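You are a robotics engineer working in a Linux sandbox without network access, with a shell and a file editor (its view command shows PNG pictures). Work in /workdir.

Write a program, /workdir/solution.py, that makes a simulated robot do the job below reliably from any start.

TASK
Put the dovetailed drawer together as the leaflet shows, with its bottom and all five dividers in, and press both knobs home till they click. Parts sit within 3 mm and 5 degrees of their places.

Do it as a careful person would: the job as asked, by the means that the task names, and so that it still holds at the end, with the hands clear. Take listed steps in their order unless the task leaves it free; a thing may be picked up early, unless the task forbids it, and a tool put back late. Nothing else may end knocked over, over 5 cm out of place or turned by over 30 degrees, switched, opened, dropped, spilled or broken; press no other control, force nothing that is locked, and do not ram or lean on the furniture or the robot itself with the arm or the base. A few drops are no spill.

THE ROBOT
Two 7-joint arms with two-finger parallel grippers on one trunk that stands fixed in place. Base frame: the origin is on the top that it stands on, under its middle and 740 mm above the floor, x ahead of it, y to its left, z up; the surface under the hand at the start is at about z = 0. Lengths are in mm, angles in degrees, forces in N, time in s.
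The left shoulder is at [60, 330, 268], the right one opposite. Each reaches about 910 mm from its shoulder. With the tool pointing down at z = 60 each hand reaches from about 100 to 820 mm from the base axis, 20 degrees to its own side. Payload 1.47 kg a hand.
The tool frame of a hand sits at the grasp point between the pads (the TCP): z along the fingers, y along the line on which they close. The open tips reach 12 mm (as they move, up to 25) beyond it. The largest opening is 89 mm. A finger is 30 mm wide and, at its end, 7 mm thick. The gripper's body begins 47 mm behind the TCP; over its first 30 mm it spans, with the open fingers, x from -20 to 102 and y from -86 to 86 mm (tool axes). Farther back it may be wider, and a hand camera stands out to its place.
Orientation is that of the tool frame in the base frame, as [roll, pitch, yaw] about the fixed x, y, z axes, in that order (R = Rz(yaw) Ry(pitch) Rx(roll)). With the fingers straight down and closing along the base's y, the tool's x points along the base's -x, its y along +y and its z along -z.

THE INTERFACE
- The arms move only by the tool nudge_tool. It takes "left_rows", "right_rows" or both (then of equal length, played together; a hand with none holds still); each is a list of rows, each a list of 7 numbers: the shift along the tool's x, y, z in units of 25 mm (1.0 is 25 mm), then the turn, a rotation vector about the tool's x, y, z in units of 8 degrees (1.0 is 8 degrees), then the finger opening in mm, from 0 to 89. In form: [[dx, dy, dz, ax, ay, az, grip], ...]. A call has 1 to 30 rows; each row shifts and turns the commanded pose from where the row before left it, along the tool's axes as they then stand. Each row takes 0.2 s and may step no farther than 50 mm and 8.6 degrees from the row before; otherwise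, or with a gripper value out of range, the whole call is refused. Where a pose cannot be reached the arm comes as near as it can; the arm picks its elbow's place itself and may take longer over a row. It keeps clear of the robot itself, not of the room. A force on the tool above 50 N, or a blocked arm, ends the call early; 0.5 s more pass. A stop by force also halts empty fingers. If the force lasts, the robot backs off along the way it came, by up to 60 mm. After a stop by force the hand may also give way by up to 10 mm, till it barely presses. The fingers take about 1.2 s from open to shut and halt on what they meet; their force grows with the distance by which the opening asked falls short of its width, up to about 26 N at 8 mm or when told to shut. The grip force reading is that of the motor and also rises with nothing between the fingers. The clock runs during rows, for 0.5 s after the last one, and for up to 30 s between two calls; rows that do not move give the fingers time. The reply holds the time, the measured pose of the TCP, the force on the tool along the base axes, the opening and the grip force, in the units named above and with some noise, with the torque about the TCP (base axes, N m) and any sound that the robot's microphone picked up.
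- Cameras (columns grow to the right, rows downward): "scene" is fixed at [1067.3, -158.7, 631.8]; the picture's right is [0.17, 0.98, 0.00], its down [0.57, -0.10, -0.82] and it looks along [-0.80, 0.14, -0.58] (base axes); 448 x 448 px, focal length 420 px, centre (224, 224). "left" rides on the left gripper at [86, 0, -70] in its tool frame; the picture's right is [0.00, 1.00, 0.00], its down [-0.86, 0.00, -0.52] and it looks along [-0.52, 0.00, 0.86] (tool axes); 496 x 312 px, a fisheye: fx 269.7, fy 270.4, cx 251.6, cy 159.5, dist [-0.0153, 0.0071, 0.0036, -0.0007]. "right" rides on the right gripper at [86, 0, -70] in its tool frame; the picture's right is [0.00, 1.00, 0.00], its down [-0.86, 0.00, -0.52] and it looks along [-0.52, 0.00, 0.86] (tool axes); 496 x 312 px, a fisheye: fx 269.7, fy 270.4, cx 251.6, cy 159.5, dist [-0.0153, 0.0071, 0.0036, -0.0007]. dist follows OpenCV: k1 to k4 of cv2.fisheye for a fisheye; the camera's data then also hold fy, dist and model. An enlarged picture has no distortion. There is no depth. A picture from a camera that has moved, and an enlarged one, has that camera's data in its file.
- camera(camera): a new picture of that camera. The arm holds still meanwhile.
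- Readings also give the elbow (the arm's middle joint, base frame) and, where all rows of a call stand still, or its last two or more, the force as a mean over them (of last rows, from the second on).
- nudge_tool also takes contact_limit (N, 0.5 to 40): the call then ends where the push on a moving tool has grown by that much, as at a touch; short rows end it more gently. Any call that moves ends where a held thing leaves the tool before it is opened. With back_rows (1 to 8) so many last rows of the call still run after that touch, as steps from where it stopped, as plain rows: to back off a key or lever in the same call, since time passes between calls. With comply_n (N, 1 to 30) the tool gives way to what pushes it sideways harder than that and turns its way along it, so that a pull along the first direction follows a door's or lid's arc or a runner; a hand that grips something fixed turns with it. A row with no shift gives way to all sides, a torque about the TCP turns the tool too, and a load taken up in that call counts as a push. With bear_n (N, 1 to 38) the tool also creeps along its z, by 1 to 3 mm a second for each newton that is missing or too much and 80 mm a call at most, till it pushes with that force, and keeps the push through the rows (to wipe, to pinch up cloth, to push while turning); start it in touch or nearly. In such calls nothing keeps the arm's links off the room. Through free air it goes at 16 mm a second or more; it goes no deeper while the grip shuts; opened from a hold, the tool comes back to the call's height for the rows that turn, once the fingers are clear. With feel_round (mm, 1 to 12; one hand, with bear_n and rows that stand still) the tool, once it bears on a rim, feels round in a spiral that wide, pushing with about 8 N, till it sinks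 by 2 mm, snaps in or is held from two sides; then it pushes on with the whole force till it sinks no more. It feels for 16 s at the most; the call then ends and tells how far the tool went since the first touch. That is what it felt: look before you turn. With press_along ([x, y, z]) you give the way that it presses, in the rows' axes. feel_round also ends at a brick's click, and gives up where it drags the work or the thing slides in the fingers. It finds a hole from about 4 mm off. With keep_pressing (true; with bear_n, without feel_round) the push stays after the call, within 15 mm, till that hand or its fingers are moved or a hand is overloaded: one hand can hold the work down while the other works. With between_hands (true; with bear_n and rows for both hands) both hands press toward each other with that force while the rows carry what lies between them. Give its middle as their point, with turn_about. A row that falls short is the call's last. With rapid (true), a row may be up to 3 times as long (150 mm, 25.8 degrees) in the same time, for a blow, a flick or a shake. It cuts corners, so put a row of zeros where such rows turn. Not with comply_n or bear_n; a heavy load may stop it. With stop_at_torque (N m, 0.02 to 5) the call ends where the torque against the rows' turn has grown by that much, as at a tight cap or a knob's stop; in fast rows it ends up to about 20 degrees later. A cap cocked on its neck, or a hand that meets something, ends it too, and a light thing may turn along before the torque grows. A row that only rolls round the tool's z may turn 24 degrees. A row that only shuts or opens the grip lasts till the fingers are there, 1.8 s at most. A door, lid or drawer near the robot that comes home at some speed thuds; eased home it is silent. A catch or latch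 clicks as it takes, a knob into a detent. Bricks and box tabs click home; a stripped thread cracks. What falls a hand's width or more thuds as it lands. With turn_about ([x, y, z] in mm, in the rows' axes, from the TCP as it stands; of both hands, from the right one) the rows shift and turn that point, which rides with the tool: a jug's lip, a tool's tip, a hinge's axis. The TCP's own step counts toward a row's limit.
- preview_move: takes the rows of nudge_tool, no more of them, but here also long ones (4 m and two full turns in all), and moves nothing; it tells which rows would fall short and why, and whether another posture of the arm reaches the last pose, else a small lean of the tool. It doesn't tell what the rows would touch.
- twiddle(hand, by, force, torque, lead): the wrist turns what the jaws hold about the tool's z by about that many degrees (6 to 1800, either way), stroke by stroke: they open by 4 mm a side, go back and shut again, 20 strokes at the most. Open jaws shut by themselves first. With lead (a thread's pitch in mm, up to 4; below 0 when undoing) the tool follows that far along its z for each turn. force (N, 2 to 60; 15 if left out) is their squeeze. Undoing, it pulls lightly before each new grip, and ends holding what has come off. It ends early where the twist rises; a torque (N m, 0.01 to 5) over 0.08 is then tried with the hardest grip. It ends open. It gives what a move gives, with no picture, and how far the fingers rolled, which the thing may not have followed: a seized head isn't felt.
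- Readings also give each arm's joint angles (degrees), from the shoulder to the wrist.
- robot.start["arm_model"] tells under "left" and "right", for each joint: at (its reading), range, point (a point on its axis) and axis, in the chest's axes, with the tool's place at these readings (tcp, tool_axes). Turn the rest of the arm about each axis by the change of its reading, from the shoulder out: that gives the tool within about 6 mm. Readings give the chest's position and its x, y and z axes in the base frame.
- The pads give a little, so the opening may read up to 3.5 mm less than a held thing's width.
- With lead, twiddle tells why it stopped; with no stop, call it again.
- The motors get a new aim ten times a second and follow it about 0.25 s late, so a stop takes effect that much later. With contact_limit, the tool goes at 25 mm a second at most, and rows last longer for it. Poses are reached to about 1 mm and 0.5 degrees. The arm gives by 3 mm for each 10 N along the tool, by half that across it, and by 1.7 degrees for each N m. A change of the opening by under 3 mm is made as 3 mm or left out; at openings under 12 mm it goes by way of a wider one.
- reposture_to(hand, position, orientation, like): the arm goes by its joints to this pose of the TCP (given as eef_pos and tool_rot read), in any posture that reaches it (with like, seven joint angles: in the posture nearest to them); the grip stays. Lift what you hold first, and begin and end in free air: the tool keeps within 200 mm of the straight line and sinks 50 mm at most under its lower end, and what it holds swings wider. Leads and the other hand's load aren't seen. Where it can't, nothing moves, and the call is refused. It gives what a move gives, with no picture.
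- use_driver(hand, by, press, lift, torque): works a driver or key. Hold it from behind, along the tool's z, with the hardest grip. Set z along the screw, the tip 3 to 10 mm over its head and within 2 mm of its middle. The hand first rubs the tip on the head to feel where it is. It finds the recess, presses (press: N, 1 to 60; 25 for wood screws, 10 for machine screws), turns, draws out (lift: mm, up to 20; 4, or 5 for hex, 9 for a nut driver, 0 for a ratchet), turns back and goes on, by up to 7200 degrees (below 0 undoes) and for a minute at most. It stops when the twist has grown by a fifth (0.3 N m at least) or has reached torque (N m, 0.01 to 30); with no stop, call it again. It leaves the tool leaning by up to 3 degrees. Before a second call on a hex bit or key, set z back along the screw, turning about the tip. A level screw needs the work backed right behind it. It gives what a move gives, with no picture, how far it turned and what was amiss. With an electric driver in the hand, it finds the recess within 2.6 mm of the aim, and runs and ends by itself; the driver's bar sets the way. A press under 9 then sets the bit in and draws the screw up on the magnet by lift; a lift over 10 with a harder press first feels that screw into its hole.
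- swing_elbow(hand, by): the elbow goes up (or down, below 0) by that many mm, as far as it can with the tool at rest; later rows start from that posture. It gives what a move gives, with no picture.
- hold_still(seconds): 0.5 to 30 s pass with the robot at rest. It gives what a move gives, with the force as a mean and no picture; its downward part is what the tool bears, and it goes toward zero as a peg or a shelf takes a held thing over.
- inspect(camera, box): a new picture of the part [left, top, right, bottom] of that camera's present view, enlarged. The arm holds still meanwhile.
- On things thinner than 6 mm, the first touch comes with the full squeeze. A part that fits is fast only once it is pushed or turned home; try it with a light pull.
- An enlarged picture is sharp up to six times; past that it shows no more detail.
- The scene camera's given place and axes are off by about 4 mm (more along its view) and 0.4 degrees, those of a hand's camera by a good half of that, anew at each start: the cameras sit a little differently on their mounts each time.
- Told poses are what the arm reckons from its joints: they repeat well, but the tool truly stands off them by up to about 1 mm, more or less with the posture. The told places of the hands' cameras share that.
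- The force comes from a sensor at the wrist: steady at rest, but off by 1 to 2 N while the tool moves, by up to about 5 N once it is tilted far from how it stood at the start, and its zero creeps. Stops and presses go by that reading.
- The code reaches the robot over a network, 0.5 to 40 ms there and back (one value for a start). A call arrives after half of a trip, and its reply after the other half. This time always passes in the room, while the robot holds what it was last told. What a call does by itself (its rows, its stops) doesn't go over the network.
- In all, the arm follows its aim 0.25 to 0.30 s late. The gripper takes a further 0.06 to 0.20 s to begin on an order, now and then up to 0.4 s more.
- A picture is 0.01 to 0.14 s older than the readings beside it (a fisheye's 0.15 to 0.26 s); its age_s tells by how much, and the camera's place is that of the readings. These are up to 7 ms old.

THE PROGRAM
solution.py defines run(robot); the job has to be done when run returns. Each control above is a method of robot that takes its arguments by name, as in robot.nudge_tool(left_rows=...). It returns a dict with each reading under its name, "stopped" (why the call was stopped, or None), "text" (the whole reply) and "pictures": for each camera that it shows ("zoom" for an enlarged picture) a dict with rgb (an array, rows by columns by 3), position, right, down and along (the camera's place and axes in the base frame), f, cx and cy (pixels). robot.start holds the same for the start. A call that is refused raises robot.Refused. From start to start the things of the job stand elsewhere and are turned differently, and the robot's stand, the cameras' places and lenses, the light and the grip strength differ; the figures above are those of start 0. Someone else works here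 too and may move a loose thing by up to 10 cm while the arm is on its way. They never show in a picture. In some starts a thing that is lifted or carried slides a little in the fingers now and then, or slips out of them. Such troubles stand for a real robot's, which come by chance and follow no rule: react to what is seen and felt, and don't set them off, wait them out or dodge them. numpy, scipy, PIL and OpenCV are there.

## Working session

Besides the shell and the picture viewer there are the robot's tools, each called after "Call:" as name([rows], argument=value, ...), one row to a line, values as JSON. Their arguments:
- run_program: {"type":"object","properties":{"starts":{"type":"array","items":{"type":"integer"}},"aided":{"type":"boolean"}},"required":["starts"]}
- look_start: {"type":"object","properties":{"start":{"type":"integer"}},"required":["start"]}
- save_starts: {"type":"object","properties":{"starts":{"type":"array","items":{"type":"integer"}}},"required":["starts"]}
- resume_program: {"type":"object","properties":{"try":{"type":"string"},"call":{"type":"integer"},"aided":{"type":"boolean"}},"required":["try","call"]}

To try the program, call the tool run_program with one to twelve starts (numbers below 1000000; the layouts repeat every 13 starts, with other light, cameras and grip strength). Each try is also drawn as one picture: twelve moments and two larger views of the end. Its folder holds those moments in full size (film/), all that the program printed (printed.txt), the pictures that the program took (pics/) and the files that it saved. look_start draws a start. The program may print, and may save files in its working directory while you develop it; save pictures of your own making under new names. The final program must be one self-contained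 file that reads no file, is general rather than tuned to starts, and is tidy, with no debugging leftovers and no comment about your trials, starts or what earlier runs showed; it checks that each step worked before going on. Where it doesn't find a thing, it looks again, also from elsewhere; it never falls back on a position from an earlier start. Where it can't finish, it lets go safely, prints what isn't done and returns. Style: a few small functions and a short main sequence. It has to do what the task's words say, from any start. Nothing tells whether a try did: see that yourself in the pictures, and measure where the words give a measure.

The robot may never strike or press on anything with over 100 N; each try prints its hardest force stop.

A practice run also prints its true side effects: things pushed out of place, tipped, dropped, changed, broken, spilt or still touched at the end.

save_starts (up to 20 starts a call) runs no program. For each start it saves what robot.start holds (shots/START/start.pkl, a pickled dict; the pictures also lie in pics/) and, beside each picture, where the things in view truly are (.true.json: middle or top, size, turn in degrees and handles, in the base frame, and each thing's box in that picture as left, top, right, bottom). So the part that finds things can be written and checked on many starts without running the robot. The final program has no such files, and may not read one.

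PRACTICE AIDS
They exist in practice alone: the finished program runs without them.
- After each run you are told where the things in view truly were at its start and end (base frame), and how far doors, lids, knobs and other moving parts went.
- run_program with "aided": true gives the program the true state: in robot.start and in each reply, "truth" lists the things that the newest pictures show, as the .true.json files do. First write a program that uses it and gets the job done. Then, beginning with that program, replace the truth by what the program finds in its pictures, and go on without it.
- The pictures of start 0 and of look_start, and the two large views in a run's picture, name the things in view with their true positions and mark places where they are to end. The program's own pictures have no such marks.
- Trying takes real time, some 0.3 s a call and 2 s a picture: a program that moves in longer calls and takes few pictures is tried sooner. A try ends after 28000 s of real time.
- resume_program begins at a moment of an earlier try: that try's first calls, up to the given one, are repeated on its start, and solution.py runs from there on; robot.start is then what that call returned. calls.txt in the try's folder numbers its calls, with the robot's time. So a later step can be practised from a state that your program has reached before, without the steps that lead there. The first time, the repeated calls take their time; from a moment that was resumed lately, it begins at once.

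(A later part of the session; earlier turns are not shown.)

```bash
cd /workdir; cat src/d_chain.py src/e_arm.py
```

```text
# ---------------------------------------------------------------- the arms

class Chain:
    """Kinematics of one arm; angles in degrees, any number of postures at once."""

    def __init__(self, model, chest):
        self.range = np.array(model["range"])
        self.zero = np.array(model["at"])
        self.axis = np.array(model["axis"]) / norm(model["axis"], axis=1)[:, None]
        self.point = np.array(model["point"]) + chest
        self.tool = pose(*(model["tcp"] + chest))
        self.tool[:3, :3] = Rotation.from_matrix(np.transpose(model["tool_axes"])).as_matrix()
        M = self.links(np.zeros((1, 7)))[0]
        self.axis = np.einsum("jab,jb->ja", M[:7, :3, :3], self.axis)
        self.point = np.einsum("jab,jb->ja", M[:7, :3, :3], self.point) + M[:7, :3, 3]
        self.tool, self.zero = M[7], np.zeros(7)

    def links(self, q):
        """How each of the seven links has moved from the zero posture, then the tool's pose."""
        a = np.radians(q - self.zero)[..., None, None]
        K = np.cross(np.eye(3), self.axis[:, None, :])
        S = np.tile(np.eye(4), (len(q), 8, 1, 1))
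        S[:, :7, :3, :3] += np.sin(a) * K + (1 - np.cos(a)) * (K @ K)
        S[:, :7, :3, 3] = self.point - np.einsum("njab,jb->nja", S[:, :7, :3, :3], self.point)
        S[:, 7] = self.tool
        for j in range(1, 8):
            S[:, j] = S[:, j - 1] @ S[:, j]
        return S

    def solve(self, T, q, steps=40):
        """Postures near q that put the tool at T, and which of them do."""
        for _ in range(steps):
            M = self.links(q)
            tcp = M[:, 7]
            miss = np.hstack([(T[..., :3, 3] - tcp[:, :3, 3]) / 300,
                              turn_of(T[..., :3, :3] @ tcp[:, :3, :3].transpose(0, 2, 1))])
            size = norm(miss, axis=1)
            axis = np.einsum("njab,jb->nja", M[:, :7, :3, :3], self.axis)
            point = np.einsum("njab,jb->nja", M[:, :7, :3, :3], self.point) + M[:, :7, :3, 3]
            J = np.concatenate([np.cross(axis, tcp[:, None, :3, 3] - point) / 300, axis], axis=2)
            ease = np.radians(np.clip(q, self.range[:, 0] + 12, self.range[:, 1] - 12) - q) * 0.3
            want = miss * np.minimum(1, 0.4 / (size + 1e-9))[:, None] - np.einsum("nja,nj->na", J, ease)
            gain = np.linalg.solve(J.transpose(0, 2, 1) @ J + 2e-4 * np.eye(6), want[..., None])
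            q = np.clip(q + np.degrees((J @ gain)[..., 0] + ease), *self.range.T)
        return q, size < 2e-3

    def seeds(self, T):
        """A spread of elbow-up postures that face T."""
        d = T[:3, 3] - 200 * T[:3, 2] - self.point[0]
        facing = np.degrees(np.arctan2(d[1], d[0])) * self.axis[0, 2]
        return np.array([[facing - swing, -20, swing, 130, roll, 70, wrist] for swing in (-90, -40, 0, 40, 90)
                         for roll in (-70, 0, 70) for wrist in (-120, 0, 120)], float)

    def strain(self, q):
        """How awkward postures are: near a stop, wrist straight or bent backward, or elbow swung far out."""
        margin = np.minimum(q - self.range[:, 0], self.range[:, 1] - q)
        stops = 4 * np.maximum(0, 1 - margin / 20) ** 2 + np.maximum(0, 5 - margin) ** 2
        return (stops.sum(1) + np.clip(1 - q[:, 5] / 25, 0, 1) ** 2 * 4
                + (q[:, 2] / 90) ** 2 + (q[:, 4] / 150) ** 2 + (np.maximum(0, abs(q[:, 1]) - 50) / 40) ** 2)


def tip_reach(opening):
    """How far the fingertips reach beyond the TCP."""
    return np.interp(opening, (25, 40, 60, 89), (25, 24.1, 20.8, 12.4))


def hand_shape(opening):
    """Balls (x, y, z, radius) and boxes that cover a hand, in its tool frame."""
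    y, tip, knuckle = opening / 2, tip_reach(opening), np.interp(opening, (0, 36, 89), (44, 60, 79))
    balls = [(0, 0, -70, 24), (86, 0, -70, 24), (55, 0, -95, 24), (-55, 0, -110, 24)]
    boxes = [((-22, -52, -150), (22, 52, -47))]
    for s in (-1, 1):
        balls += [(x, s * (y + out), tip - z, r) for x in (-10, 0, 10) for out, z, r in ((3.5, 4, 4), (6, 16, 7), (6, 29, 7))]
        balls += [(0, s * (y + 12), tip - 46, 14), (0, s * (y + 26), tip - 63, 14), (0, s * knuckle, -43 - y ** 2 / 73, 12)]
        balls += [(-9, s * 39, -60, 15), (9, s * 39, -60, 15), (0, s * 30, -75, 24), (0, s * 15, -105, 42)]
        boxes += [np.sort([(-17, s * (y - 1.5), tip + 2), (17, s * (y + 10), tip - 42)], 0),
                  np.sort([(-12, s * y, tip - 4), (12, s * (y + 17), -50)], 0)]
    return np.array(balls), np.array(boxes)


def spacing(a, b):
    """All distances between two stacks of point sets."""
    return np.sqrt(abs((a ** 2).sum(2)[:, :, None] - 2 * a @ b.transpose(0, 2, 1) + (b ** 2).sum(2)[:, None]))


AWAY = pose(120, 0, 40)  # a step out of the narrow places between the shoulders
ASIDE = "aside"  # stands for the posture of an arm that will make way


class Arm:
    """One arm with its hand and camera: its readings, its moves and what they would run into."""

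    def __init__(self, cell, name):
        start = cell.robot.start
        self.cell, self.name, self.hand = cell, name, Body(name)
        self.held, self.watching, self.clicked = None, False, False
        self.home, self.homes, self.refused = None, [], []
        self.chain = Chain(start["arm_model"][name], np.array(start["chest position"]))
        self.read(start)
        self.aim, self.grip = self.hand.local, min(89, self.opening)
        self.mount = inv(self.hand.local) @ camera_pose(start["pictures"][name])
        self.camera = Body("camera", local=self.mount, parent=self.hand)
        self.camera.table_tones = []
        self.witness = Body("witness", parent=self.camera)  # the camera as it stands for the other arm's reckoning
        _, shoulder, upper, elbow, _, wrist, flange = self.chain.point
        inward, bend = np.array([0, -np.sign(shoulder[1]), 0]), flange - (0, 0, 97)
        neck, forearm = shoulder + (0, 0, 110), wrist - (0, 0, 262)
        tubes = [(0, shoulder * (1, 1, 0.2), shoulder - (0, 0, 70), 56, 3), (0, shoulder - 18 * inward, shoulder, 56, 1),
                 (1, shoulder + 73 * inward, neck + 73 * inward, 54, 3), (1, neck, upper - (0, 0, 60), 52, 3),
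                 (2, elbow + 20 * inward, elbow - 62 * inward, 55, 2),
                 (3, (elbow + forearm) / 2 - 64 * inward, forearm - 64 * inward, 53, 2), (3, forearm, wrist - (0, 0, 90), 50, 4),
                 (4, wrist - (0, 0, 70) - 45 * inward, wrist - 55 * inward, 47, 2),
                 (5, wrist + 15 * inward, bend - (0, 0, 10), 48, 2), (5, bend + (0, 0, 45), flange, 48, 2)]
        self.link = np.array([link for link, _, _, _, n in tubes for _ in range(n)])
        self.tubes = np.array([(*p, r) for _, a, b, r, n in tubes for p in np.linspace(a, b, n)])

    def read(self, reply):
        get = lambda key: np.array(reply[f"{self.name}_{key}"])
        self.hand.local = pose(*get("eef_pos"), *get("tool_rot"))
        self.q, self.opening = get("joint angles"), float(get("opening"))
        self.force, self.torque = get("ft_force"), 1000 * get("ft_torque")
        self.hand.boxes = hand_shape(self.opening)[1]

    @property
    def other(self):
        return next(arm for arm in self.cell.arms if arm is not self)

    def balls(self, q, opening, load=None):
        """Centres and radii of balls that cover the arm in each posture, with the part that it carries."""
        hand = hand_shape(opening)[0]
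        if load is not None:
            hand = np.vstack([hand, np.insert(apply(load.local, load.points[::7]), 3, 3, axis=1)])
        balls = np.vstack([self.tubes, hand])
        M = self.chain.links(q)[:, np.r_[self.link, [7] * len(hand)]]
        return np.einsum("nbij,bj->nbi", M[..., :3, :3], balls[:, :3]) + M[..., :3, 3], balls[:, 3]

    def clashes(self, q, opening, load=None, bodies=None, other_q=None, margin=8, swung=True):
        """How badly each posture runs into known things, the robot itself and the unknown. A swing needs more room."""
        centres, radii = self.balls(q, opening, load)
        link = np.r_[self.link, [7] * (len(radii) - len(self.link))]
        folded = (spacing(centres[:, link > 3], centres[:, link < 2]) - radii[link < 2] - radii[link > 3, None]).min((1, 2))
        centres, radii = centres[:, link > 1], radii[link > 1]
        room = np.full(centres.shape[:2], 1e3)
        for body in self.cell.bodies if bodies is None else bodies:
            if body.rides(self.hand) or body is self.other.hand:
                continue
            local = apply(inv(body.world()), centres)
            for low, high in body.boxes:
                out = np.maximum(low - local, local - high)
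                room = np.minimum(room, norm(np.maximum(out, 0), axis=2) + np.minimum(out.max(2), 0) - radii)
        count = (self.link == 0).sum() if other_q is ASIDE else None
        theirs, sizes = self.other.balls(np.array([self.other.q if other_q is None or count else other_q]), self.other.opening)
        apart = (spacing(centres, theirs[:, :count]) - sizes[:count] - radii[:, None]).min((1, 2))
        own = np.min([folded - 5, apart - 14, (norm(centres[..., :2], axis=2) - radii).min(1) - 20], 0)
        return np.array([(np.maximum(margin - room, 0) ** 2 / 25 + np.maximum(2 - room, 0) ** 2).sum(1),
                         np.maximum(30 * swung - own, 0) ** 2 / 4, self.cell.ground.risk(centres, radii + margin - 8)])

    def clash(self, q, opening, **scene):
        return self.clashes(q, opening, **scene).sum(0)

    def plan(self, poses, opening, **scene):
        """The cost and the postures of the best way to lead the tool through these poses, to one that it can swing to."""
        q, ok = self.chain.solve(poses[0], np.vstack([self.chain.seeds(poses[0]), self.q]))
        q, path, worst, best = q[ok], [], 0, (1e4, None)
        legs = [[poses[0]] + [T for A, B in zip(poses, poses[1:]) for T in between(A, B, 50, 15)]]
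        for leg in legs + [between(poses[-1], AWAY @ poses[-1], 50, 15)] * (len(poses) > 1) if ok.any() else ():
            for T in leg:
                q, ok = self.chain.solve(T, q, 6)
                worst = np.maximum(worst, 1e4 * ~ok + self.chain.strain(q) + self.clash(q, opening, swung=False, **scene))
                path.append(q)
            cost = np.maximum(worst, self.clash(q, opening, **scene)) + sum(60 * (abs(q - bad).max(1) < 25) for bad in self.refused)
            k = np.argmin(cost + abs(q - self.q).max(1) / 400)
            if best[1] is None or cost[k] < best[0] - 5:
                best = cost[k], np.array(path)[:, k]
            if best[0] < worst.min() + 5:
                break
        return best

    def route(self, goal, attempt=0):
        """Postures to pass through, straight in the joints, to come to the goal clear of everything; or None."""
        rng, ends = np.random.default_rng(attempt), np.array([self.q, goal])
        allowed = self.clashes(ends, self.opening, self.held, margin=30)

        def excess(q):
            nearness = np.maximum(1 - spacing(q[None], ends[None]) / 40, 0)
            return np.maximum(self.clashes(q, self.opening, self.held, margin=30) - (allowed[:, None] * nearness).max(2), 0).sum(0)

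        along = lambda a, b: excess(np.linspace(a, b, int(norm(b - a) / 5) + 3)).max()
        if not attempt and along(*ends) < 1:
            return ends
        spread = rng.normal(size=(300, 7)) * rng.uniform(3, 45, (300, 1))
        nodes = np.vstack([ends, np.clip(rng.dirichlet((0.6, 0.6, 0.3), 300) @ [*ends, self.home] + spread, *self.chain.range.T)])
        price = (excess(nodes) + self.chain.strain(nodes) / 2) * (np.arange(len(nodes)) > 1)
        weights, checked, best = spacing(nodes[None], nodes[None])[0] / 100 + 0.2 + price, {}, (np.inf, None)
        weights[0, 1] += 50 * attempt
        for _ in range(80):
            before, legs = dijkstra(weights, indices=0, return_predecessors=True)[1], [(1, 1)]
            while legs[0][0]:
                legs.insert(0, (before[legs[0][0]], legs[0][0]))
            fresh = [leg for leg in legs[:-1] if leg not in checked]
            for leg in fresh:
                checked[leg] = along(*nodes[list(leg)])
                weights[leg] += checked[leg]
            best = min(best, (sum(checked[leg] for leg in legs[:-1]), nodes[[a for a, _ in legs]]), key=lambda entry: entry[0])
            if not fresh or best[0] < 1:
                break
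        return best[1] if best[0] < 40 else None

    def swing(self, goal):
        """Go by the joints to a posture; where the robot refuses a leg, try another route. Returns whether it got there."""
        self.watching, away = False, self.chain.solve(AWAY @ self.aim, self.q[None], 10)[0][0]
        if np.subtract(*self.clash(np.array([self.q, away]), self.opening, bodies=[])) > 15:
            self.move(AWAY @ self.aim)
        for attempt in range(3):
            way, leg = self.route(goal, attempt), 30 if attempt else 70
            if way is not None and all(self.take_posture(q) for a, b in zip(way, way[1:])
                                       for q in np.linspace(a, b, int(abs(b - a).max() // leg) + 2)[1:]):
                return True
        self.refused = self.refused[-3:] + [goal]
        return False

    def take_posture(self, q):
        T = self.chain.links(q[None])[0, 7]
        try:
            reply = self.cell.call("reposture_to", hand=self.name, position=T[:3, 3].tolist(),
                                   orientation=angles_of(T), like=q.tolist())
        except self.cell.robot.Refused:
            return False
        self.aim = self.hand.local if reply["stopped"] else T
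        self.check_hold()
        if reply["stopped"]:
            raise Trouble(f"the {self.name} arm was stopped: {reply['stopped']}")
        return True

    def move(self, *poses, step=30, turn=6, grip=None, wait=0, **options):
        """Lead the tool straight through these poses. Returns False if a touch ended the move."""
        self.grip = self.grip if grip is None else grip
        path = [self.aim] + [T for A, B in zip((self.aim, *poses), poses) for T in between(A, B, step, turn)]
        path += path[-1:] * wait
        shifts = [inv(A) @ B for A, B in zip(path, path[1:])]
        rows = [[*(S[:3, 3] / 25).tolist(), *(np.degrees(turn_of(S[:3, :3])) / 8).tolist(), self.grip] for S in shifts]
        for first in range(0, len(rows), 30):
            reply = self.cell.call("nudge_tool", **{f"{self.name}_rows": rows[first:first + 30]}, **options)
            goal = path[min(first + 30, len(rows))]
            self.clicked |= any(sound in str(reply.get("heard")) for sound in ("snap", "click"))
            stopped = reply["stopped"] or gap(goal, self.hand.local)[0] > 12
            self.aim = self.hand.local if stopped or "bear_n" in options else goal
            self.check_hold()
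            if stopped:
                return False
        return True

    def check_hold(self):
        if self.held and self.opening < 1.5:
            part, self.held = self.held, None
            part.attach(None)
            raise Trouble(f"the {part.name} has slipped out of the {self.name} hand")

    def steer(self, T, point=(0, 0, 0), along=(0, 0, 1)):
        """Go to a pose, till a point of the tool is on the line through its place. Returns the offset of the aim."""
        offset = np.zeros(3)
        for tolerance in (0.4, 0.5, 0.6, 0.7, 0.8, 0.8):
            self.move(pose(*offset) @ T, step=15, turn=3)
            miss = apply(T, point) - apply(self.hand.local, point)
            if norm(np.cross(miss, along)) < tolerance:
                break
            offset = np.clip(offset + 0.5 * miss, -1.5, 1.5)
        return self.aim @ inv(T)

    def look(self, *spots, camera=None):
        """Views from the hand's camera: the whole picture, and an enlarged one for each (point, width) in it."""
        def view(picture):
            hands = {self.hand: camera_pose(picture) @ inv(self.mount), self.other.hand: self.other.hand.local}
            return View(picture, camera or self.camera, hands)

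        self.cell.call("hold_still", seconds=0.5)
        views = [view(self.cell.robot.camera(camera=self.name)["pictures"][self.name])]
        whole, frame = views[0], np.array(views[0].tones.shape[1::-1])
        for point, width in (spot for spot in spots if whole.inside(whole.project([spot[0]]), -20)[0]):
            half = np.clip(width / 2 * whole.picture["f"] / norm(apply(whole.frame(), point)), 40, frame[1] / 2)
            middle = np.clip(whole.project([point])[0], half, frame - half)
            box = [*(middle - half).tolist(), *(middle + half).tolist()]
            views.append(view(self.cell.robot.inspect(camera=self.name, box=box)["pictures"]["zoom"]))
        return views

    def scan(self):
        """A wide view to search in."""
        balls = [ball for arm in self.cell.arms for ball in zip(arm.balls(arm.q[None], 0)[0][0], arm.tubes[:, 3] - 5)]
        return self.look()[0].prepare([self.cell.stand, self.hand, self.other.hand], balls)
```

```bash
cd /workdir; cat src/c_vision.py src/f_ground.py src/g_cell.py
```

```text
# ---------------------------------------------------------------- seeing

def camera_pose(picture):
    T = pose(*picture["position"])
    T[:3, :3] = Rotation.from_matrix(np.transpose([picture[k] for k in ("right", "down", "along")])).as_matrix()
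    return T


class View:
    """A picture, with the camera that took it and the poses that the hands had."""

    def __init__(self, picture, camera, hands):
        self.picture, self.camera, self.hands = picture, camera, hands
        r, g, b = np.log(cv2.GaussianBlur(picture["rgb"].astype(np.float32), (0, 0), 0.7) + 25).transpose(2, 0, 1)
        self.tones = np.dstack([(r + 2 * g + b) / 4, 1.3 * (r - b)])

    def prepare(self, bodies, balls):
        """Make a wide view fit for searching: note the table's colour and mask the robot's own body."""
        r, _, b = np.log(cv2.GaussianBlur(self.picture["rgb"].astype(np.float32), (0, 0), 0.8) + 8).transpose(2, 0, 1)
        self.redness, own = r - b, self.covered(bodies, 3).astype(np.uint8)
        for centre, radius in balls:
            seen = apply(self.frame(), centre)
            if seen[2] > radius:
                size = self.picture["f"] * np.arcsin(radius / norm(seen))
                cv2.circle(own, self.project([centre])[0].astype(int).tolist(), int(size), 1, -1)
        self.own = own > 0
        counts, edges = np.histogram(self.redness[~self.own], 50, (-0.55, -0.05))
        self.camera.table_tones.append(edges[np.argmax(ndimage.gaussian_filter1d(counts, 3, mode="constant"))])
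        return self

    def warmth(self):
        """How much redder than the table top each pixel is; NaN where the robot itself is in the way."""
        return np.where(self.own, np.nan, self.redness - np.median(self.camera.table_tones))

    def covered(self, bodies, margin):
        """The pixels that the boxes of these bodies cover, grown by a margin (mm)."""
        mask, corners = np.zeros(self.tones.shape[:2], np.uint8), np.indices((2, 2, 2)).reshape(3, -1).T
        for body in bodies:
            for low, high in body.boxes + np.array([[-margin], [margin]]):
                long = np.arange(3) == np.argmax(high - low)
                for k in range(6):
                    piece = low + np.where(long, (corners + k) / 6, corners) * (high - low)
                    if apply(self.frame(body), piece)[:, 2].min() > 5:
                        cv2.fillConvexPoly(mask, cv2.convexHull(np.rint(self.project(piece, body)).astype(np.int32)), 1)
        return mask > 0

    def frame(self, body=None):
        """From the body's axes, or the base's, to the camera's."""
        T = inv(self.camera.world(self.hands))
        return T if body is None else T @ body.world(self.hands)

    def project(self, points, body=None):
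        p, (x, y, z) = self.picture, apply(self.frame(body), points).T
        if p.get("model") == "fisheye":
            radius = np.hypot(x, y) + 1e-9
            angle = np.arctan2(radius, z)
            scale = angle * np.polyval([*p["dist"][::-1], 1], np.minimum(angle, 1.3) ** 2) / radius
        else:
            scale = 1 / np.maximum(z, 1e-3)
        return np.stack([p["f"] * x * scale + p["cx"] - 0.5, p.get("fy", p["f"]) * y * scale + p["cy"] - 0.5], -1)

    def inside(self, pixels, margin=2):
        return ((pixels > margin) & (pixels < np.array(self.tones.shape[1::-1]) - 1 - margin)).all(-1)

    def hidden(self, points, bodies):
        """Which points (base frame) lie behind a box of these bodies."""
        eye, behind = self.camera.world(self.hands)[:3, 3], np.zeros(len(points), bool)
        for body in bodies:
            T = inv(body.world(self.hands))
            start = apply(T, eye)
            ray = apply(T, points) - start + 1e-9
            for low, high in body.boxes:
                t = (np.array([low + 0.3, high - 0.3])[:, None] - start) / ray
                behind |= np.maximum(t.min(0).max(1), 0) < np.minimum(t.max(0).min(1), 1)
        return behind


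def sample(image, pixels, border=cv2.BORDER_REPLICATE):
    return cv2.remap(image, pixels.astype(np.float32), None, cv2.INTER_LINEAR, borderMode=border)


class Trace:
    """The visible edge points of one body in one view, and the contrast found across each of them."""

    OFFSETS = np.linspace(-1, 1, 61)

    def __init__(self, view, body, bodies, reach):
        self.view, self.body = view, body
        eye = inv(view.frame(body))[:3, 3]
        points, tangents = body.outline(eye)
        pixels = view.project(points, body)
        along = view.project(points + tangents, body) - pixels
        per_mm = view.picture["f"] / norm(points - eye, axis=1)
        keep = view.inside(pixels, 4) & (norm(along, axis=1) > 0.15 * per_mm)
        keep[keep] = ~view.hidden(apply(body.world(view.hands), points[keep]), bodies)
        self.points, self.pixels, self.per_mm = points[keep], pixels[keep], per_mm[keep]
        self.along = along[keep] / norm(along[keep], axis=1)[:, None]
        self.across = self.along[:, ::-1] * (1, -1)
        self.span = np.maximum(reach * self.per_mm, 2.5)

    def contrast(self):
        line = self.pixels[:, None] + (self.span[:, None] * self.OFFSETS)[..., None] * self.across[:, None]
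        step = (np.maximum(self.span / 30, 0.7)[:, None] * self.across)[:, None]
        change = sum(sample(self.view.tones, line + side + step) - sample(self.view.tones, line + side - step)
                     for side in (self.along[:, None], -self.along[:, None]))
        return norm(change, axis=2) * self.view.inside(line)

    def shift(self):
        """How far the points now lie from where they were traced, in spans."""
        return ((self.view.project(self.points, self.body) - self.pixels) * self.across).sum(1) / self.span


def vote(contrast, slopes, start):
    """The step of the unknowns that lays the most points on edges, by a random search."""
    moving = slopes.any(1)
    if not moving.any():
        return 0
    rng, rows, slopes = np.random.default_rng(0), np.arange(moving.sum()), slopes[moving]
    worth = np.pad(contrast[moving] / (contrast[moving] + 0.25), ((0, 0), (1, 1)))
    best = np.zeros(len(start))
    for spread in (1.5, 1, 1, 0.3):
        shape = (700, len(start))
        steps = best + rng.normal(size=shape) * spread * 0.1 ** rng.integers(0, 3, shape)
        steps[0] = best
        cells = np.clip(np.rint(steps @ slopes.T * 30).astype(int) + 31, 0, 62)
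        best = steps[np.argmax(worth[rows, cells].mean(1) - 0.004 * ((steps + start) ** 2).sum(1))]
    return best


def settle(contrast, slopes, start, span, per_mm):
    """The step of the unknowns that best lays the points on the nearest strong edges."""
    peak = np.argmax(contrast[:, 1:-1] * (contrast[:, 1:-1] >= np.maximum(contrast[:, 2:], contrast[:, :-2]))
                     * np.exp(-Trace.OFFSETS[1:-1] ** 2 * 1.5), 1) + 1
    strength, found = contrast[np.arange(len(peak)), peak], Trace.OFFSETS[peak] * span
    slopes, step = slopes * span[:, None], np.zeros(len(start))
    noise = np.hypot(0.5, 0.15 * per_mm)
    for width in (4, 2, 1.5, 1.5):
        weight = strength ** 2 / (strength ** 2 + 0.02) / (1 + ((found - slopes @ step) / noise / width) ** 2) ** 2
        pull = slopes.T * weight / noise ** 2 / 4
        step = np.linalg.solve(pull @ slopes + np.eye(len(start)), pull @ found - start)
    return step, (strength > 0.1) & (abs(found - slopes @ step) < 2 * noise)


def fit(views, bodies, free, search=0, shown=None):
    """Shift the free bodies till the edges of the shown ones lie on the pictures' edges.

    free gives for each body how unsure its six coordinates are; search is how far (mm) to look first.
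    Returns for each shown body which of its visible edge points were found.
    """
    shown = shown or [b for b in bodies if any(b.rides(f) for f in free) and len(b.points)]
    origin = {b: b.local for b in free}
    unsure = np.array(list(free.values()), float)

    def place(x):
        moves = unsure.copy()
        moves[unsure > 0] *= x
        for body, move in zip(free, moves):
            body.local = origin[body] @ inv(body.pivot) @ pose(*move) @ body.pivot

    x = np.zeros((unsure > 0).sum())
    for reach in ([search, search, search / 3] if search else []) + [2, 1.2, 0.8]:
        traces = [t for t in (Trace(v, b, bodies, reach) for v in views for b in shown) if len(t.points)]
        if not traces:
            return {b: np.zeros(0, bool) for b in shown}
        contrast, slopes = np.vstack([t.contrast() for t in traces]), []
        for nudge in 0.05 * np.eye(len(x)):
            place(x + nudge)
            slopes.append(np.hstack([t.shift() for t in traces]) / 0.05)
        if reach > 2:
            for mine in (np.nonzero(unsure)[0] == k for k in range(len(free))):
                x[mine] += vote(contrast, np.transpose(slopes)[:, mine], x[mine])
        else:
            step, found = settle(contrast, np.transpose(slopes), x, np.hstack([t.span for t in traces]),
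                                 np.hstack([t.per_mm for t in traces]))
            x = x + step
        place(x)
    owner = np.hstack([[shown.index(t.body)] * len(t.points) for t in traces])
    return {b: found[owner == i] for i, b in enumerate(shown)}


def share(found):
    return found.sum() / max(len(found), 20)


def weight(found):
    """The evidence for a fit: the edge points found against those missed."""
    return (found - 0.45).sum()


def untwist(views, bodies, part):
    """Find a part that has turned far between the fingers."""
    best, start = (0.7, part.local), part.local
    for angle in (7, -7, 14, -14, 21, -21, 28, -28, 35, -35, 42, -42):
        part.local = start @ inv(part.pivot) @ pose(ry=angle) @ part.pivot
        best = max(best, (share(fit(views, bodies, {part: (3, 1, 3, 0.3, 3, 0.3)}, 8)[part]), part.local), key=lambda b: b[0])
    part.local = best[1]


def refit(views, bodies, free, search, held=None):
    """Fit, and search farther where a free body is seen badly. Returns the share of each body's edges that was found."""
    before, found = [b.local for b in free], fit(views, bodies, free, search)
    poor = [b for b in found if (b in free or b.name == "front") and len(found[b]) > 20 and share(found[b]) < 0.7]
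    if poor:
        first = [b.local for b in free]
        for body, local in zip(free, before):
            body.local = local
        if held in poor:
            untwist(views, bodies, held)
        fit(views, bodies, {b: np.multiply(free[b], 3 if any(p.rides(b) for p in poor) else 1) for b in free}, 12)
        second = fit(views, bodies, free, 3)
        if sum(map(weight, second.values())) > sum(map(weight, found.values())) + 10:
            found = second
        else:
            for body, local in zip(free, first):
                body.local = local
    return {b: share(found[b]) for b in found}


# ---------------------------------------------------------------- the table and what stands on it

class Ground:
    """How high things may stand over each spot: a place is empty if the table or the floor shows through it."""

    CELL, TALL = 10, 280
    CORNER = np.array([-300, -800, 0])
    SPOTS = np.stack(np.meshgrid(np.arange(-300, 900, 10), np.arange(-800, 800, 10), 0, indexing="ij"), -1)[:, :, 0]

    def __init__(self, room, views=(), known=()):
        self.height = np.full(self.SPOTS.shape[:2], float(self.TALL))
        top, floor = np.zeros((2, *self.height.shape))
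        beside = self.under(known, 18)
        for view in views:
            warmth, behind = view.warmth(), view.covered(known, 7)
            clear, known_clear = (ndimage.binary_opening((warmth < 0.11) | mask, iterations=2) for mask in (False, behind))
            for z in (0, 15, 30, 45, 60, 80, 100, 130, 160, 200, 240):
                empty = self.lookup(view, clear + 0.4 * known_clear, z) > np.where(beside, 0.2, 0.7)
                self.height[empty & (self.height > z)] = z
            top += self.lookup(view, (abs(warmth) < 0.15) | behind, 0)
            floor += self.lookup(view, warmth < -0.28, 0)
        self.table = (top > 0.5) & (floor < 0.5)
        solid = np.arange(0, 420, self.CELL) < self.height[..., None]
        self.field = self.CELL * (ndimage.distance_transform_edt(~solid) - 0.5
                                  - np.minimum(ndimage.distance_transform_edt(solid), 3))
        around = self.SPOTS[ndimage.binary_dilation(ndimage.binary_opening(self.table, iterations=2), iterations=7)]
        outline = cv2.convexHull(((np.vstack([room, around]) - self.CORNER)[:, 1::-1] / self.CELL).astype(np.int32))
        inside = cv2.fillConvexPoly(np.zeros(top.shape, np.uint8), outline, 1) | (floor > 0.5)
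        self.walls = self.CELL * (ndimage.distance_transform_edt(inside) - ndimage.distance_transform_edt(1 - inside))

    def under(self, bodies, margin):
        """The spots that lie under these bodies, or no more than the margin beside them."""
        mask = np.zeros(self.height.shape, bool)
        for body in bodies:
            local = apply(inv(body.world()), self.SPOTS + body.world()[:3, 3] * (0, 0, 1))[..., :2]
            for low, high in body.boxes:
                mask |= ((local > low[:2] - margin) & (local < high[:2] + margin)).all(-1)
        return mask

    def lookup(self, view, image, z):
        pixels = view.project((self.SPOTS + (0, 0, z)).reshape(-1, 3)).reshape(*self.height.shape, 2)
        return sample(image.astype(np.float32), pixels, cv2.BORDER_CONSTANT)

    def at(self, grid, points):
        cells = np.moveaxis((points - self.CORNER) / self.CELL, -1, 0)[:grid.ndim]
        return ndimage.map_coordinates(grid.astype(float, copy=False), cells, order=1, mode="nearest")

    def risk(self, centres, radii):
        """The cost of balls that reach into places not seen to be empty, or to where a wall may be."""
        room = np.minimum(self.at(self.field, centres), self.at(self.walls, centres))
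        return (np.maximum(radii - room, 0) ** 2).sum(-1) / 150


HOPELESS = 300


def looking(spot, yaw, dip=90):
    """The pose of an upright camera at the spot that looks along the yaw, so many degrees downward."""
    return pose(*spot, ry=dip - 90, rz=yaw) @ pose(rx=180, rz=-90)


class Cell:
    """The robot and all that it knows of its table."""

    def __init__(self, robot):
        self.robot = robot
        self.arms = [Arm(self, "left"), Arm(self, "right")]
        self.stand = Body("stand", boxes=[((-70, -44, 0), (80, 44, 130)), ((-22, -22, 0), (22, 22, 900))])
        self.top = Body("table", boxes=[((-2000, -2000, -100), (2000, 2000, -3))])
        self.parts, self.views, self.close_views = [], [], []
        ring = np.array([(np.cos(a), np.sin(a), 0) for a in np.arange(12) * np.pi / 6])
        self.room = np.vstack([centre + radius * ring for arm in self.arms for centre, radius in
                               ((arm.chain.point[0], 200), (arm.aim[:3, 3], 130), (arm.chain.point[0] + (300, 0, 0), 130))])
        self.ground = Ground(self.room)
        self.choose_homes([(0, 290, 400)])

    @property
    def bodies(self):
        return self.parts + [self.stand, self.top] + [arm.hand for arm in self.arms]

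    def call(self, tool, **arguments):
        reply = getattr(self.robot, tool)(**arguments)
        for arm in self.arms:
            arm.read(reply)
        return reply

    def choose_homes(self, places):
        """Give each arm its resting postures: the first clear one of these (angle outward, reach, height), and some high ones."""
        high = np.array([(q1, q2, q3, 75, 0, 70, 0) for q1 in range(-150, 180, 60) for q2 in (-20, 15) for q3 in (-90, 0, 90)], float)
        for arm, side in zip(self.arms, (1, -1)):
            for angle, reach, height in places:
                T = pose(*arm.chain.point[0, :2], height, rz=side * angle) @ pose(reach) @ DOWN
                cost, path = arm.plan([T], 89, other_q=ASIDE, margin=48)
                if cost < 3:
                    break
            clear = (arm.clash(high, 89, other_q=ASIDE, margin=48) < 1) & ((side * arm.balls(high, 89)[0][..., 1]).min(1) > 180)
            arm.home, arm.homes = path[0], [path[0], *high[clear]]

    def rest(self, arm):
        """Swing an arm to its resting posture, after the other one if that is in the way."""
        home = lambda a: abs(a.q - a.home).max() < 5 or a.swing(a.home)
        if not (home(arm) or home(arm.other) and home(arm)):
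            raise Trouble(f"the {arm.name} arm finds no way back")

    def make_way(self, arm, path, opening):
        """Rest the other arm where it leaves room for this one's path."""
        idle = arm.other
        hindrance = [arm.clashes(path, opening, bodies=[], other_q=home)[1].max() + (k > 0) + abs(home - idle.q).max() / 400
                     for k, home in enumerate(idle.homes)]
        idle.home = idle.homes[np.argmin(hindrance)]
        self.rest(idle)

    def go(self, arm, poses, opening, alone=True, without=None):
        """Swing an arm to the last of these poses, in a posture from which it can go back through them all."""
        bodies = [b for b in self.bodies if b is not without]
        for _ in range(3):
            cost, path = arm.plan(poses, opening, bodies=bodies, other_q=ASIDE)
            if cost < HOPELESS and alone and not arm.other.held:
                self.make_way(arm, path, opening)
            cost, path = arm.plan(poses, opening, bodies=bodies)
            if cost < HOPELESS and arm.swing(path[-1]):
                if gap(arm.aim, poses[-1])[0] < 10 or arm.move(poses[-1]):
                    return
                arm.refused.append(path[-1])
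        raise Trouble(f"the {arm.name} arm finds no clear way")

    def gaze(self, arms, target, yaws, dips):
        """Bring the camera of one of these arms to look at a point, best along these yaws. Returns that arm, or None."""
        best = 15, None, None
        for off, dip, distance, roll in product((0, 25, -25, 50, -50), dips, (260, 340), (180, 0)):
            loss = abs(off) / 15 + (dip != dips[0]) + (distance - 260) / 60
            for arm, yaw in product(arms, yaws) if loss + 1 < best[0] else ():
                camera = looking(target, yaw + off, dip) @ pose(z=-distance, rz=roll) @ pose(rx=-8)
                cost, path = arm.plan([camera @ inv(arm.mount)], 0, margin=28, other_q=None if arm.other.held else arm.other.home)
                if cost + loss < best[0] and (not arm.other.held or arm.route(path[0]) is not None):
                    best = cost + loss, arm, path[0]
        _, arm, posture = best
        if arm:
            if not arm.other.held:
                self.rest(arm.other)
            arm.move(grip=0, wait=1)
            if arm.swing(posture):
                return arm
            arm.swing(arm.home)

    def watch(self, arm, target, yaws):
        """Let the other hand's camera look on from the side at a point where this arm is about to work."""
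        if self.gaze([arm.other], target, yaws, (30, 45)):
            arm.other.watching, arm.other.witness.local = True, np.eye(4)

    def survey(self):
        """Look down on the table from a net of places, going outward as far as the table is seen to go."""
        spots = [np.array([x, y, 450.0]) for x in (130, 330, 530) for y in range(-600, 700, 200)]
        self.views, self.close_views, near = [], [], np.indices((15, 15, 1)).reshape(3, -1).T * 10 - (70, 70, 0)
        for arm in sorted(self.arms, key=lambda a: a.aim[2, 3]):
            arm.move(pose(z=max(0, 340 - arm.aim[2, 3])) @ arm.aim, grip=89, wait=1)
            self.views.append(arm.scan())
        self.rest(self.arms[1])
        for arm, side in zip(self.arms, (1, -1)):
            mine = [s for s in spots if s[1] * side >= 0 and norm(s[:2]) > 150]
            while True:
                self.ground = Ground(self.room, self.views, self.parts)
                ready = [s for s in mine if self.ground.at(self.ground.table, s + near).mean() > 0.25]
                if not ready:
                    break
                spot = min(ready, key=lambda s: norm(s - arm.camera.world()[:3, 3]))
                mine = [s for s in mine if s is not spot]
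                facing = np.degrees(np.arctan2(*(spot - arm.chain.point[0])[1::-1]))
                plans = [arm.plan([looking(spot, facing + yaw) @ inv(arm.mount)], 89) for yaw in (0, 60, -60, 180)]
                cost, path = min(plans, key=lambda plan: plan[0])
                if cost < 12 and arm.swing(path[0]):
                    self.views.append(arm.scan())
            self.rest(arm)
```

```bash
cd /workdir; cat src/h_find.py src/i_job.py
```

```text
# ---------------------------------------------------------------- finding the parts

SURE = 0.5  # the share of its edges that has to be seen of a part
LOST = pose(x=-3000)
PITCH = 3
SPOTS = np.stack(np.meshgrid(np.arange(-150, 800, PITCH), np.arange(-650, 750, PITCH), 0, indexing="ij"), -1)[:, :, 0]


def ends(part, height=1, T=None):
    """Spots for enlarged pictures of the part's ends, at this share of its height."""
    T = part.world() if T is None else T
    if part.name == "knob":
        return [(apply(T, (15, 0, 0)), 60)]
    length, _, top = part.size
    return [(point, 60) for point in apply(T, [(x, 0, top * height) for x in (15 - length / 2, length / 2 - 15)])]


def wood_at(views, z, known):
    """A map of where wood is at the height z: there it shows in nearly all the views."""
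    total, worst, count = np.zeros((3, *SPOTS.shape[:2]), np.float32)
    for view in views:
        wood = np.maximum(np.clip((view.warmth() - 0.12) / 0.3, 0, 1), view.picture["rgb"][..., 0] > 250)
        pixels = view.project((SPOTS + (0, 0, z)).reshape(-1, 3)).reshape(*total.shape, 2)
        value = sample(wood.astype(np.float32), pixels)
        steep = norm(SPOTS - view.picture["position"], axis=2) < 1.6 * view.picture["position"][2]
        seen = view.inside(pixels) & steep & ~np.isnan(value)
        doubt = np.where(seen, (1 - value) ** 2, 0)
        total, worst, count = total + doubt, np.maximum(worst, doubt), count + seen
    wood = np.clip(1 - (total - 0.5 * worst * (count > 4)) / np.sqrt(count + 1) * 2, 0, 1) * np.minimum(count / 2, 1)
    for part in known:
        local = apply(inv(part.world()), SPOTS + (0, 0, z))
        for low, high in part.boxes:
            wood[((local > low - 6) & (local < high + 6)).all(-1)] = 0
    return wood


def bars(wood, length, width, count):
    """Poses of the strips in the map that are most like a lone bar of this size."""
    reach = int(np.hypot(length, width) / 2 / PITCH) + 10
    cells = np.moveaxis(np.indices((2 * reach + 1, 2 * reach + 1, 1))[..., 0] - reach, 0, -1) * PITCH
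    scores, half = [], np.array([length, width]) / 2
    for yaw in range(0, 180, 3):
        x, y = (abs(apply(pose(rz=-yaw), cells)[..., :2]) - half).transpose(2, 0, 1)
        zones = ((x < -4) & (y < -1), 1), ((x < 0) & (abs(y - 12) < 3), -0.7), ((abs(x - 14) < 9) & (y < -1), -0.4)
        scores.append(cv2.filter2D(wood, -1, sum(zone * weight / zone.sum() for zone, weight in zones)))
    best, yaws, found = np.max(scores, 0), np.argmax(scores, 0) * 3, []
    while len(found) < count and best.max() > 0.25:
        peak = np.unravel_index(np.argmax(best), best.shape)
        found.append(pose(*SPOTS[peak], rz=yaws[peak]))
        best[(abs(apply(inv(found[-1]), SPOTS)[..., :2]) < half + (0, 9)).all(-1)] = 0
    return found


def blobs(wood, count):
    """Poses of the patches in the map that are most like a lone thing of a knob's size."""
    score = ndimage.gaussian_filter(wood, 6 / PITCH) - 1.5 * ndimage.gaussian_filter(wood, 20 / PITCH)
    peaks = (score == ndimage.maximum_filter(score, 9)) & (score > 0.08)
    return [pose(*spot) for spot in SPOTS[peaks][np.argsort(-score[peaks])[:count]]]


def rests(part, fallen):
    """The ways in which the part may rest, as (pose, a height at which it shows as a bar, that bar's width)."""
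    _, thickness, height = part.size
    if fallen:
        return [(pose(0, side * height / 2, thickness / 2, rx=side * 90), thickness, height) for side in (1, -1)]
    if part.name == "bottom":
        return [(pose(z=12 + height, rx=180), height, 10)]
    return [(pose(z=12), height, 10) if thickness < 6 else (np.eye(4), height - 12, 10)]


def guesses(cell, views, part, fallen):
    """Where the part may be by the wood in the views, each as (level place, its pose on that place)."""
    known = [p for p in cell.parts if not p.rides(part)]
    if part.name == "knob":
        return [(T @ pose(rz=yaw), Knob.LYING) for T in blobs(wood_at(views, 12, known), 8) for yaw in range(0, 360, 45)]
    lead = next((p for p in cell.parts if p.parent is part), part)
    middle = apply(lead.local, lead.middle)
    ways = rests(part, fallen) if lead is part else [(pose(y=-middle[1]), middle[2] + lead.size[2] / 2 - 12, 10)]
    return [(T @ pose(rz=flip), rest) for rest, z, width in ways
            for T in bars(wood_at(views, z, known), lead.size[0], width, 5) for flip in (0, 180)]


Trial = namedtuple("Trial", "part local pivot share weight put_off", defaults=[0, 0, False])


def try_out(cell, views, trial, search, rise=0):
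    """Fit a part that is not yet found from a trial pose; rise is how unsure its height is."""
    part = trial.part
    part.local, part.pivot = trial.local, trial.pivot
    near = sorted(views, key=lambda view: norm(view.picture["position"] - trial.local[:3, 3]))[:8]
    unsure = (4, 4, rise, 0, 0, 15) if part.name == "knob" else (5, 4, rise, 0, 0, 2)
    found = np.hstack(list(fit(near, cell.bodies, {part: unsure}, search).values()))
    middles = [apply(p.world(), p.middle) for p in cell.parts if p.rides(part) and len(p.points)]
    found &= not any(body.holds(middles, 5) for body in cell.parts if not body.rides(part) and len(body.points))
    local, part.local = raised(part.local, trial.local[2, 3] - part.local[2, 3]), LOST
    return trial._replace(local=local, share=share(found), weight=weight(found))


def locate(cell, parts, fallen=False, hunches=()):
    """Find these like parts in the wide views, and make sure of each from close by."""
    places = guesses(cell, cell.views, parts[0], fallen)
    trials = [Trial(part, T @ rest, rest) for part in parts for T, rest in places] + list(hunches)
    trials = [try_out(cell, cell.views, trial, 10) for trial in trials]
    for _ in range(4 + 2 * len(parts)):
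        trials = [t for t in trials if t.part.local is LOST]
        best = max(trials, key=lambda t: t.share, default=None)
        if best is None or best.share < 0.25:
            break
        middle, yaw = apply(best.local, best.part.middle), yaw_of(best.local)
        here = [t for t in trials if norm(apply(t.local, t.part.middle) - middle) < 30]
        trials = [t for t in trials if not any(t is h for h in here)]
        arm = cell.gaze(cell.arms, middle, (yaw + 90, yaw - 90), (75, 55))
        if not arm and not best.put_off:
            trials += [t._replace(share=t.share / 2, put_off=True) for t in here]
            continue
        close = arm.look(*ends(best.part, T=best.local)) if arm else cell.views
        results = sorted((try_out(cell, close, t, 6, 3) for t in here), key=lambda t: -t.weight)
        best = results[0]
        results += [try_out(cell, close, best._replace(part=p), 4, 3) for p in parts if p.local is LOST]
        results += [try_out(cell, close, best._replace(local=pose(x, y) @ best.local), 6, 3)
                    for x, y in product((-9, 0, 9), repeat=2) if 0.4 < best.share < 0.75]
        print("LOCATE", best.part.name, middle[:2], round(best.share, 2), [f"{t.part.name[0]} {t.share:.2f} {t.weight:.0f}" for t in results[:3] + results[len(here):]])
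        best = max(results, key=lambda t: t.weight)
        if best.share > (0.7 if best.part.name == "knob" else 0.6):
            best.part.local, best.part.pivot = best.local, best.pivot
            cell.close_views += close if arm else []


def calibrate(cell, boards):
    """Find how the cameras truly sit on the hands, from the same boards seen from many places."""
    free = {board: (2, 2, 0, 0, 0, 1) for board in boards if board.parent is None and board.local is not LOST}
    if free:
        free.update({arm.camera: (2.5, 2.5, 5, 0.3, 0.3, 0.3) for arm in cell.arms})
        fit(cell.views + cell.close_views, cell.bodies, free, 6)


# ---------------------------------------------------------------- the drawer and where to build it

TILT = 40


class Kit:
    """The parts of the drawer, each with its seat in the drawer."""

    def __init__(self):
        self.drawer = Body("drawer", (232, 18, 62), local=LOST)
        self.front, self.back = make_front(), make_back()
        self.sides = [make_side("left side", -1), make_side("right side", 1)]
        self.rack, (self.bottom, *self.dividers) = make_rack()
        self.knobs = [Knob(), Knob()]
        self.boards = [self.front, *self.sides, self.back]
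        self.parts = self.boards + [self.rack, self.bottom] + self.dividers + self.knobs
        seats = [pose(y=-9)] + [pose(x, SIDE_Y, rz=90) for x in (-SIDE_X, SIDE_X)] + [pose(0, BACK_Y, 12), None]
        seats += [pose(0, 0, 10, rx=-90)] + [pose(0, y, 12) for y in LONG_Y]
        seats += [pose(SHORT_X[k], np.mean(LONG_Y), 12, rz=90) for k in (1, 0, 2)]
        seats += [pose(x, -35.5, HOLE_Z, rz=90) for x in (-HOLE_X, HOLE_X)]
        for part, seat in zip(self.parts, seats):
            part.seat = seat
            part.local = LOST if part.parent is None else part.local


def grasps(part):
    """Tool poses on the part with which it can be set in; the end of a board that lies under the camera stays in view."""
    if part.name == "knob":
        return holds(part)[:1]
    length, _, height = part.size
    shift = 0 if part.name == "front" else max(0, length / 2 - 76)
    depth = {"front": 31, "long divider": 18, "short divider": 18}.get(part.name, 22)
    flips = (0,) if "side" in part.name else (0, 180)
    return [pose(rz=flip) @ pose(-shift, 0, height + 25 - depth) @ DOWN for flip in flips]


def holds(part):
    """Tool poses on the part with which it can be taken from above, as it now stands or lies."""
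    if part.name == "knob":
        ways = [(0, 0, -3, 14.6)] + [(lean, skew, -8 * np.sign(lean), 16) for lean in (25, -25, 45, -45) for skew in (0, 25, -25)
                                     if abs(lean) == 45 or not skew]
        return [inv(Knob.LYING) @ pose(z=12.9, ry=lean, rz=flip + skew) @ pose(shift, 0, height) @ DOWN
                for flip in (0, 180) for lean, skew, shift, height in ways]
    length, thickness, height = part.size
    found = grasps(part) + [pose(z=height, rx=180) @ grasp for grasp in grasps(part)]
    for end, face, flip in product((-1, 1), (90, -90), (0, 180)) if height < 80 else ():
        over = max(tip_reach(height) + 0.7 - thickness / 2, 18)
        found.append(pose(end * (length / 2 - 18), 0, height / 2, rx=face) @ pose(z=over, rz=flip) @ DOWN)
    return [hold for hold in found if (part.world() @ hold)[2, 2] < -0.68]


def span(part, hold):
    """The part's width between the fingers."""
    return part.size[1 if abs(hold[1, 1]) > 0.7 else 2]


def seats(part):
    """The poses in the drawer that are equally right for the part."""
    alike = part.name not in ("front", "left side", "right side", "knob")
    return [part.seat, part.seat @ pose(rz=180)] if alike else [part.seat]


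def tilted(site, angle):
    """The drawer's pose when it is tipped over the outer lower edge of its front."""
    return site @ pose(y=-18) @ pose(rx=angle) @ pose(y=18)


def backing(x):
    """The pose of the shut fingers that stand behind the back."""
    return pose(x, BACK_Y + 22, 43, rz=-90) @ DOWN


def pressing(knob, before):
    """The pose of the shut fingers that stand so far before the head of a seated knob."""
    return knob.seat @ pose(-24.5 - before, 0, 12) @ DOWN


def way_in(site, part, seat, grasp):
    """The tool's poses from the part's seat outward."""
    if part.name == "bottom":
        return [tilted(site, TILT) @ pose(y=y) @ seat @ grasp for y in (0, 160)] + [
            tilted(site, TILT) @ pose(0, 175, 50) @ seat @ grasp]
    T = site @ seat @ grasp
    if part.name == "knob":
        out = site @ pose(y=-25) @ seat @ grasp
        return [T, out, raised(out, 110)]
    return [T, raised(T, 130)]


def way_up(part, hold):
    """The tool's poses from a hold to where it is free of the part, and the opening for that way."""
    T = part.world() @ hold
    return [T, T @ pose(z=-40 if part.name == "bottom" else -130)], span(part, hold) + (12 if part.name == "knob" else 18)


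def helping(site, part, kit):
    """The ways in which the other hand can hold the drawer meanwhile, each as (poses, opening)."""
    if part.name == "bottom":
        holds = [kit.front.seat @ grasp for grasp in grasps(kit.front)]
        return [([tilted(site, TILT) @ T, site @ T, raised(site @ T, 130)], 36) for T in holds]
    if part.name == "knob":
        T = site @ backing(part.seat[0, 3])
        return [([T, raised(T, 130)], 0)]
    return []


def ways_to_pick(cell, part, bodies):
    """The usable holds of the part where it is, as (cost, arm, hold)."""
    others = [b for b in bodies if b is not part]
    picks = [(arm.plan(*way_up(part, hold), bodies=others, other_q=ASIDE)[0] + 20 * abs(hold[0, 1]), arm, hold)
             for arm in cell.arms for hold in holds(part)]
    return sorted((pick for pick in picks if pick[0] < HOPELESS), key=lambda pick: pick[0])


Way = namedtuple("Way", "cost picker hold arm grasp seat aid", defaults=[None] * 6)


def best_way(cell, kit, site, part, bodies, picks):
    """The cheapest way to bring the part to its seat; where the picker's hold won't do, the other hand takes over."""
    best = Way(HOPELESS)
    for (pick_cost, picker, hold), grasp in product(picks, grasps(part)):
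        direct = np.less(gap(hold, grasp), (40, 40) if picker.held else (25, 12)).all()
        if pick_cost + 2 > best.cost or not direct and (part.name == "knob" or hold[:3, 2] @ grasp[:3, 2] > 0.5):
            continue
        arm, grasp = (picker, hold) if direct else (picker.other, grasp)
        aids = [(*arm.other.plan(poses, opening, bodies=[b for b in bodies if b is not kit.front], other_q=ASIDE), poses)
                for poses, opening in helping(site, part, kit)] or [(0, [ASIDE], None)]
        aid_cost, aid_path, aid = min(aids, key=lambda a: a[0])
        for seat in seats(part) if pick_cost + aid_cost < best.cost else ():
            cost, _ = arm.plan(way_in(site, part, seat, grasp), part.size[1] + 6, bodies=bodies, other_q=aid_path[0])
            best = min(best, Way(pick_cost + aid_cost + cost, picker, hold, arm, grasp, seat, aid), key=lambda w: w.cost)
    return best


def free_room(cell, bodies):
    """A map of the distance to the table's edge, or to the nearest thing on it."""
    ground = cell.ground
    free = ground.table & (ground.height < 20) & ~ground.under(bodies, 5)
    return ground.CELL * (ndimage.distance_transform_edt(free) - ndimage.distance_transform_edt(~free))


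def choose_site(cell, kit):
    """A free place for the drawer at which the arms can do every step."""
    fixed = [cell.stand, cell.top, kit.rack]
    standing = [p for p in kit.parts if p is not kit.front and p not in kit.knobs]
    patch = lambda xs, ys: np.array([(x, y, 0) for x in xs for y in ys], float)
    foot, ahead = patch(np.linspace(-112, 112, 9), np.linspace(-18, 146, 7)), patch((-70, -35, 0, 35, 70), (-70, -45, 165))
    now, later = free_room(cell, standing), free_room(cell, [kit.rack])
    middles, ranked = patch(range(100, 600, 20), range(-400, 420, 20)), []
    for yaw in range(0, 360, 15):
        turn = pose(rz=yaw) @ pose(y=-64)
        room = cell.ground.at(now, middles[:, None] + apply(turn, foot)).min(1)
        spare = cell.ground.at(later, middles[:, None] + apply(turn, ahead)).min(1)
        knobs = sum((abs(apply(inv(turn), k.world()[:3, 3] - middles)[:, :2] - (0, 45)) < (145, 135)).all(1) for k in kit.knobs)
        wrists = [middles[:, None] + apply(turn, [(0, -s * 250 + 100, 0)]) for s in (1, -1)]
        reach = [[abs(norm(w[:, 0, :2] - arm.chain.point[0, :2], axis=1) - 330) for arm in cell.arms] for w in wrists]
        strain = np.minimum(reach[0][0] + reach[1][1], reach[0][1] + reach[1][0])
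        cost = np.maximum(35 - room, 0) / 4 + np.maximum(15 - spare, 0) / 5 + 2 * knobs + strain / 80
        ranked += [(c, pose(*m) @ turn) for c, m in zip(cost[room > 10], middles[room > 10])]
    checks = [kit.bottom, kit.knobs[0], kit.knobs[1], *kit.sides, kit.back, kit.dividers[0], kit.dividers[-1], kit.front]
    scene = {p: fixed + (standing if p in kit.boards[:3] else kit.dividers if p is kit.bottom else []) for p in checks}
    picks = {p: ways_to_pick(cell, p, fixed) for p in checks if p not in kit.knobs}
    picks.update({k: [(0, arm, grasps(k)[0]) for arm in cell.arms] for k in kit.knobs})
    best, tried = (np.inf, None), []
    for cost, site in sorted(ranked, key=lambda entry: entry[0]):
        if len(tried) == 14 or cost + 8 > best[0]:
            break
        if all(gap(site, T)[0] > 50 or gap(site, T)[1] > 25 for T in tried):
            tried.append(site)
            for part in checks:
                if cost < best[0] and picks[part]:
                    others = [b for b in scene[part] if b is not part]
                    cost += best_way(cell, kit, site, part, others, picks[part]).cost - picks[part][0][0]
            best = min(best, (cost, site), key=lambda entry: entry[0])
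    if best[1] is None:
        raise Trouble("there is no room to build the drawer")
    return best[1]


def take_stock(cell, kit):
    """Survey the table, and find the drawer and every part that is not in it."""
    holders = [body for body in (kit.drawer, kit.rack) if any(part.parent is body for part in kit.parts)]
    groups = [[body] for body in holders] + [[kit.front], [kit.back], kit.sides, [kit.bottom], kit.dividers[:2],
                                             kit.dividers[2:], kit.knobs]
    groups = [loose for group in groups if (loose := [part for part in group if part.parent is None])]
    hunches = [Trial(part, part.local, part.pivot) for group in groups for part in group if part.local is not LOST]
    for hunch in hunches:
        hunch.part.local = LOST
    cell.parts = kit.parts
    cell.survey()
    for fallen, group in product((False, True), groups):
        lost = [part for part in group if part.local is LOST]
        if lost:
            locate(cell, lost, fallen, [hunch for hunch in hunches if hunch.part in lost])
            if lost[0] in (kit.front, *kit.sides) and not hunches:
                calibrate(cell, kit.boards + [kit.rack])
    cell.ground = Ground(cell.room, cell.views, kit.parts)
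    cell.choose_homes([(70, 290, 400), (45, 290, 400), (45, 220, 450), (25, 220, 450), (0, 220, 450), (0, 290, 400)])
```

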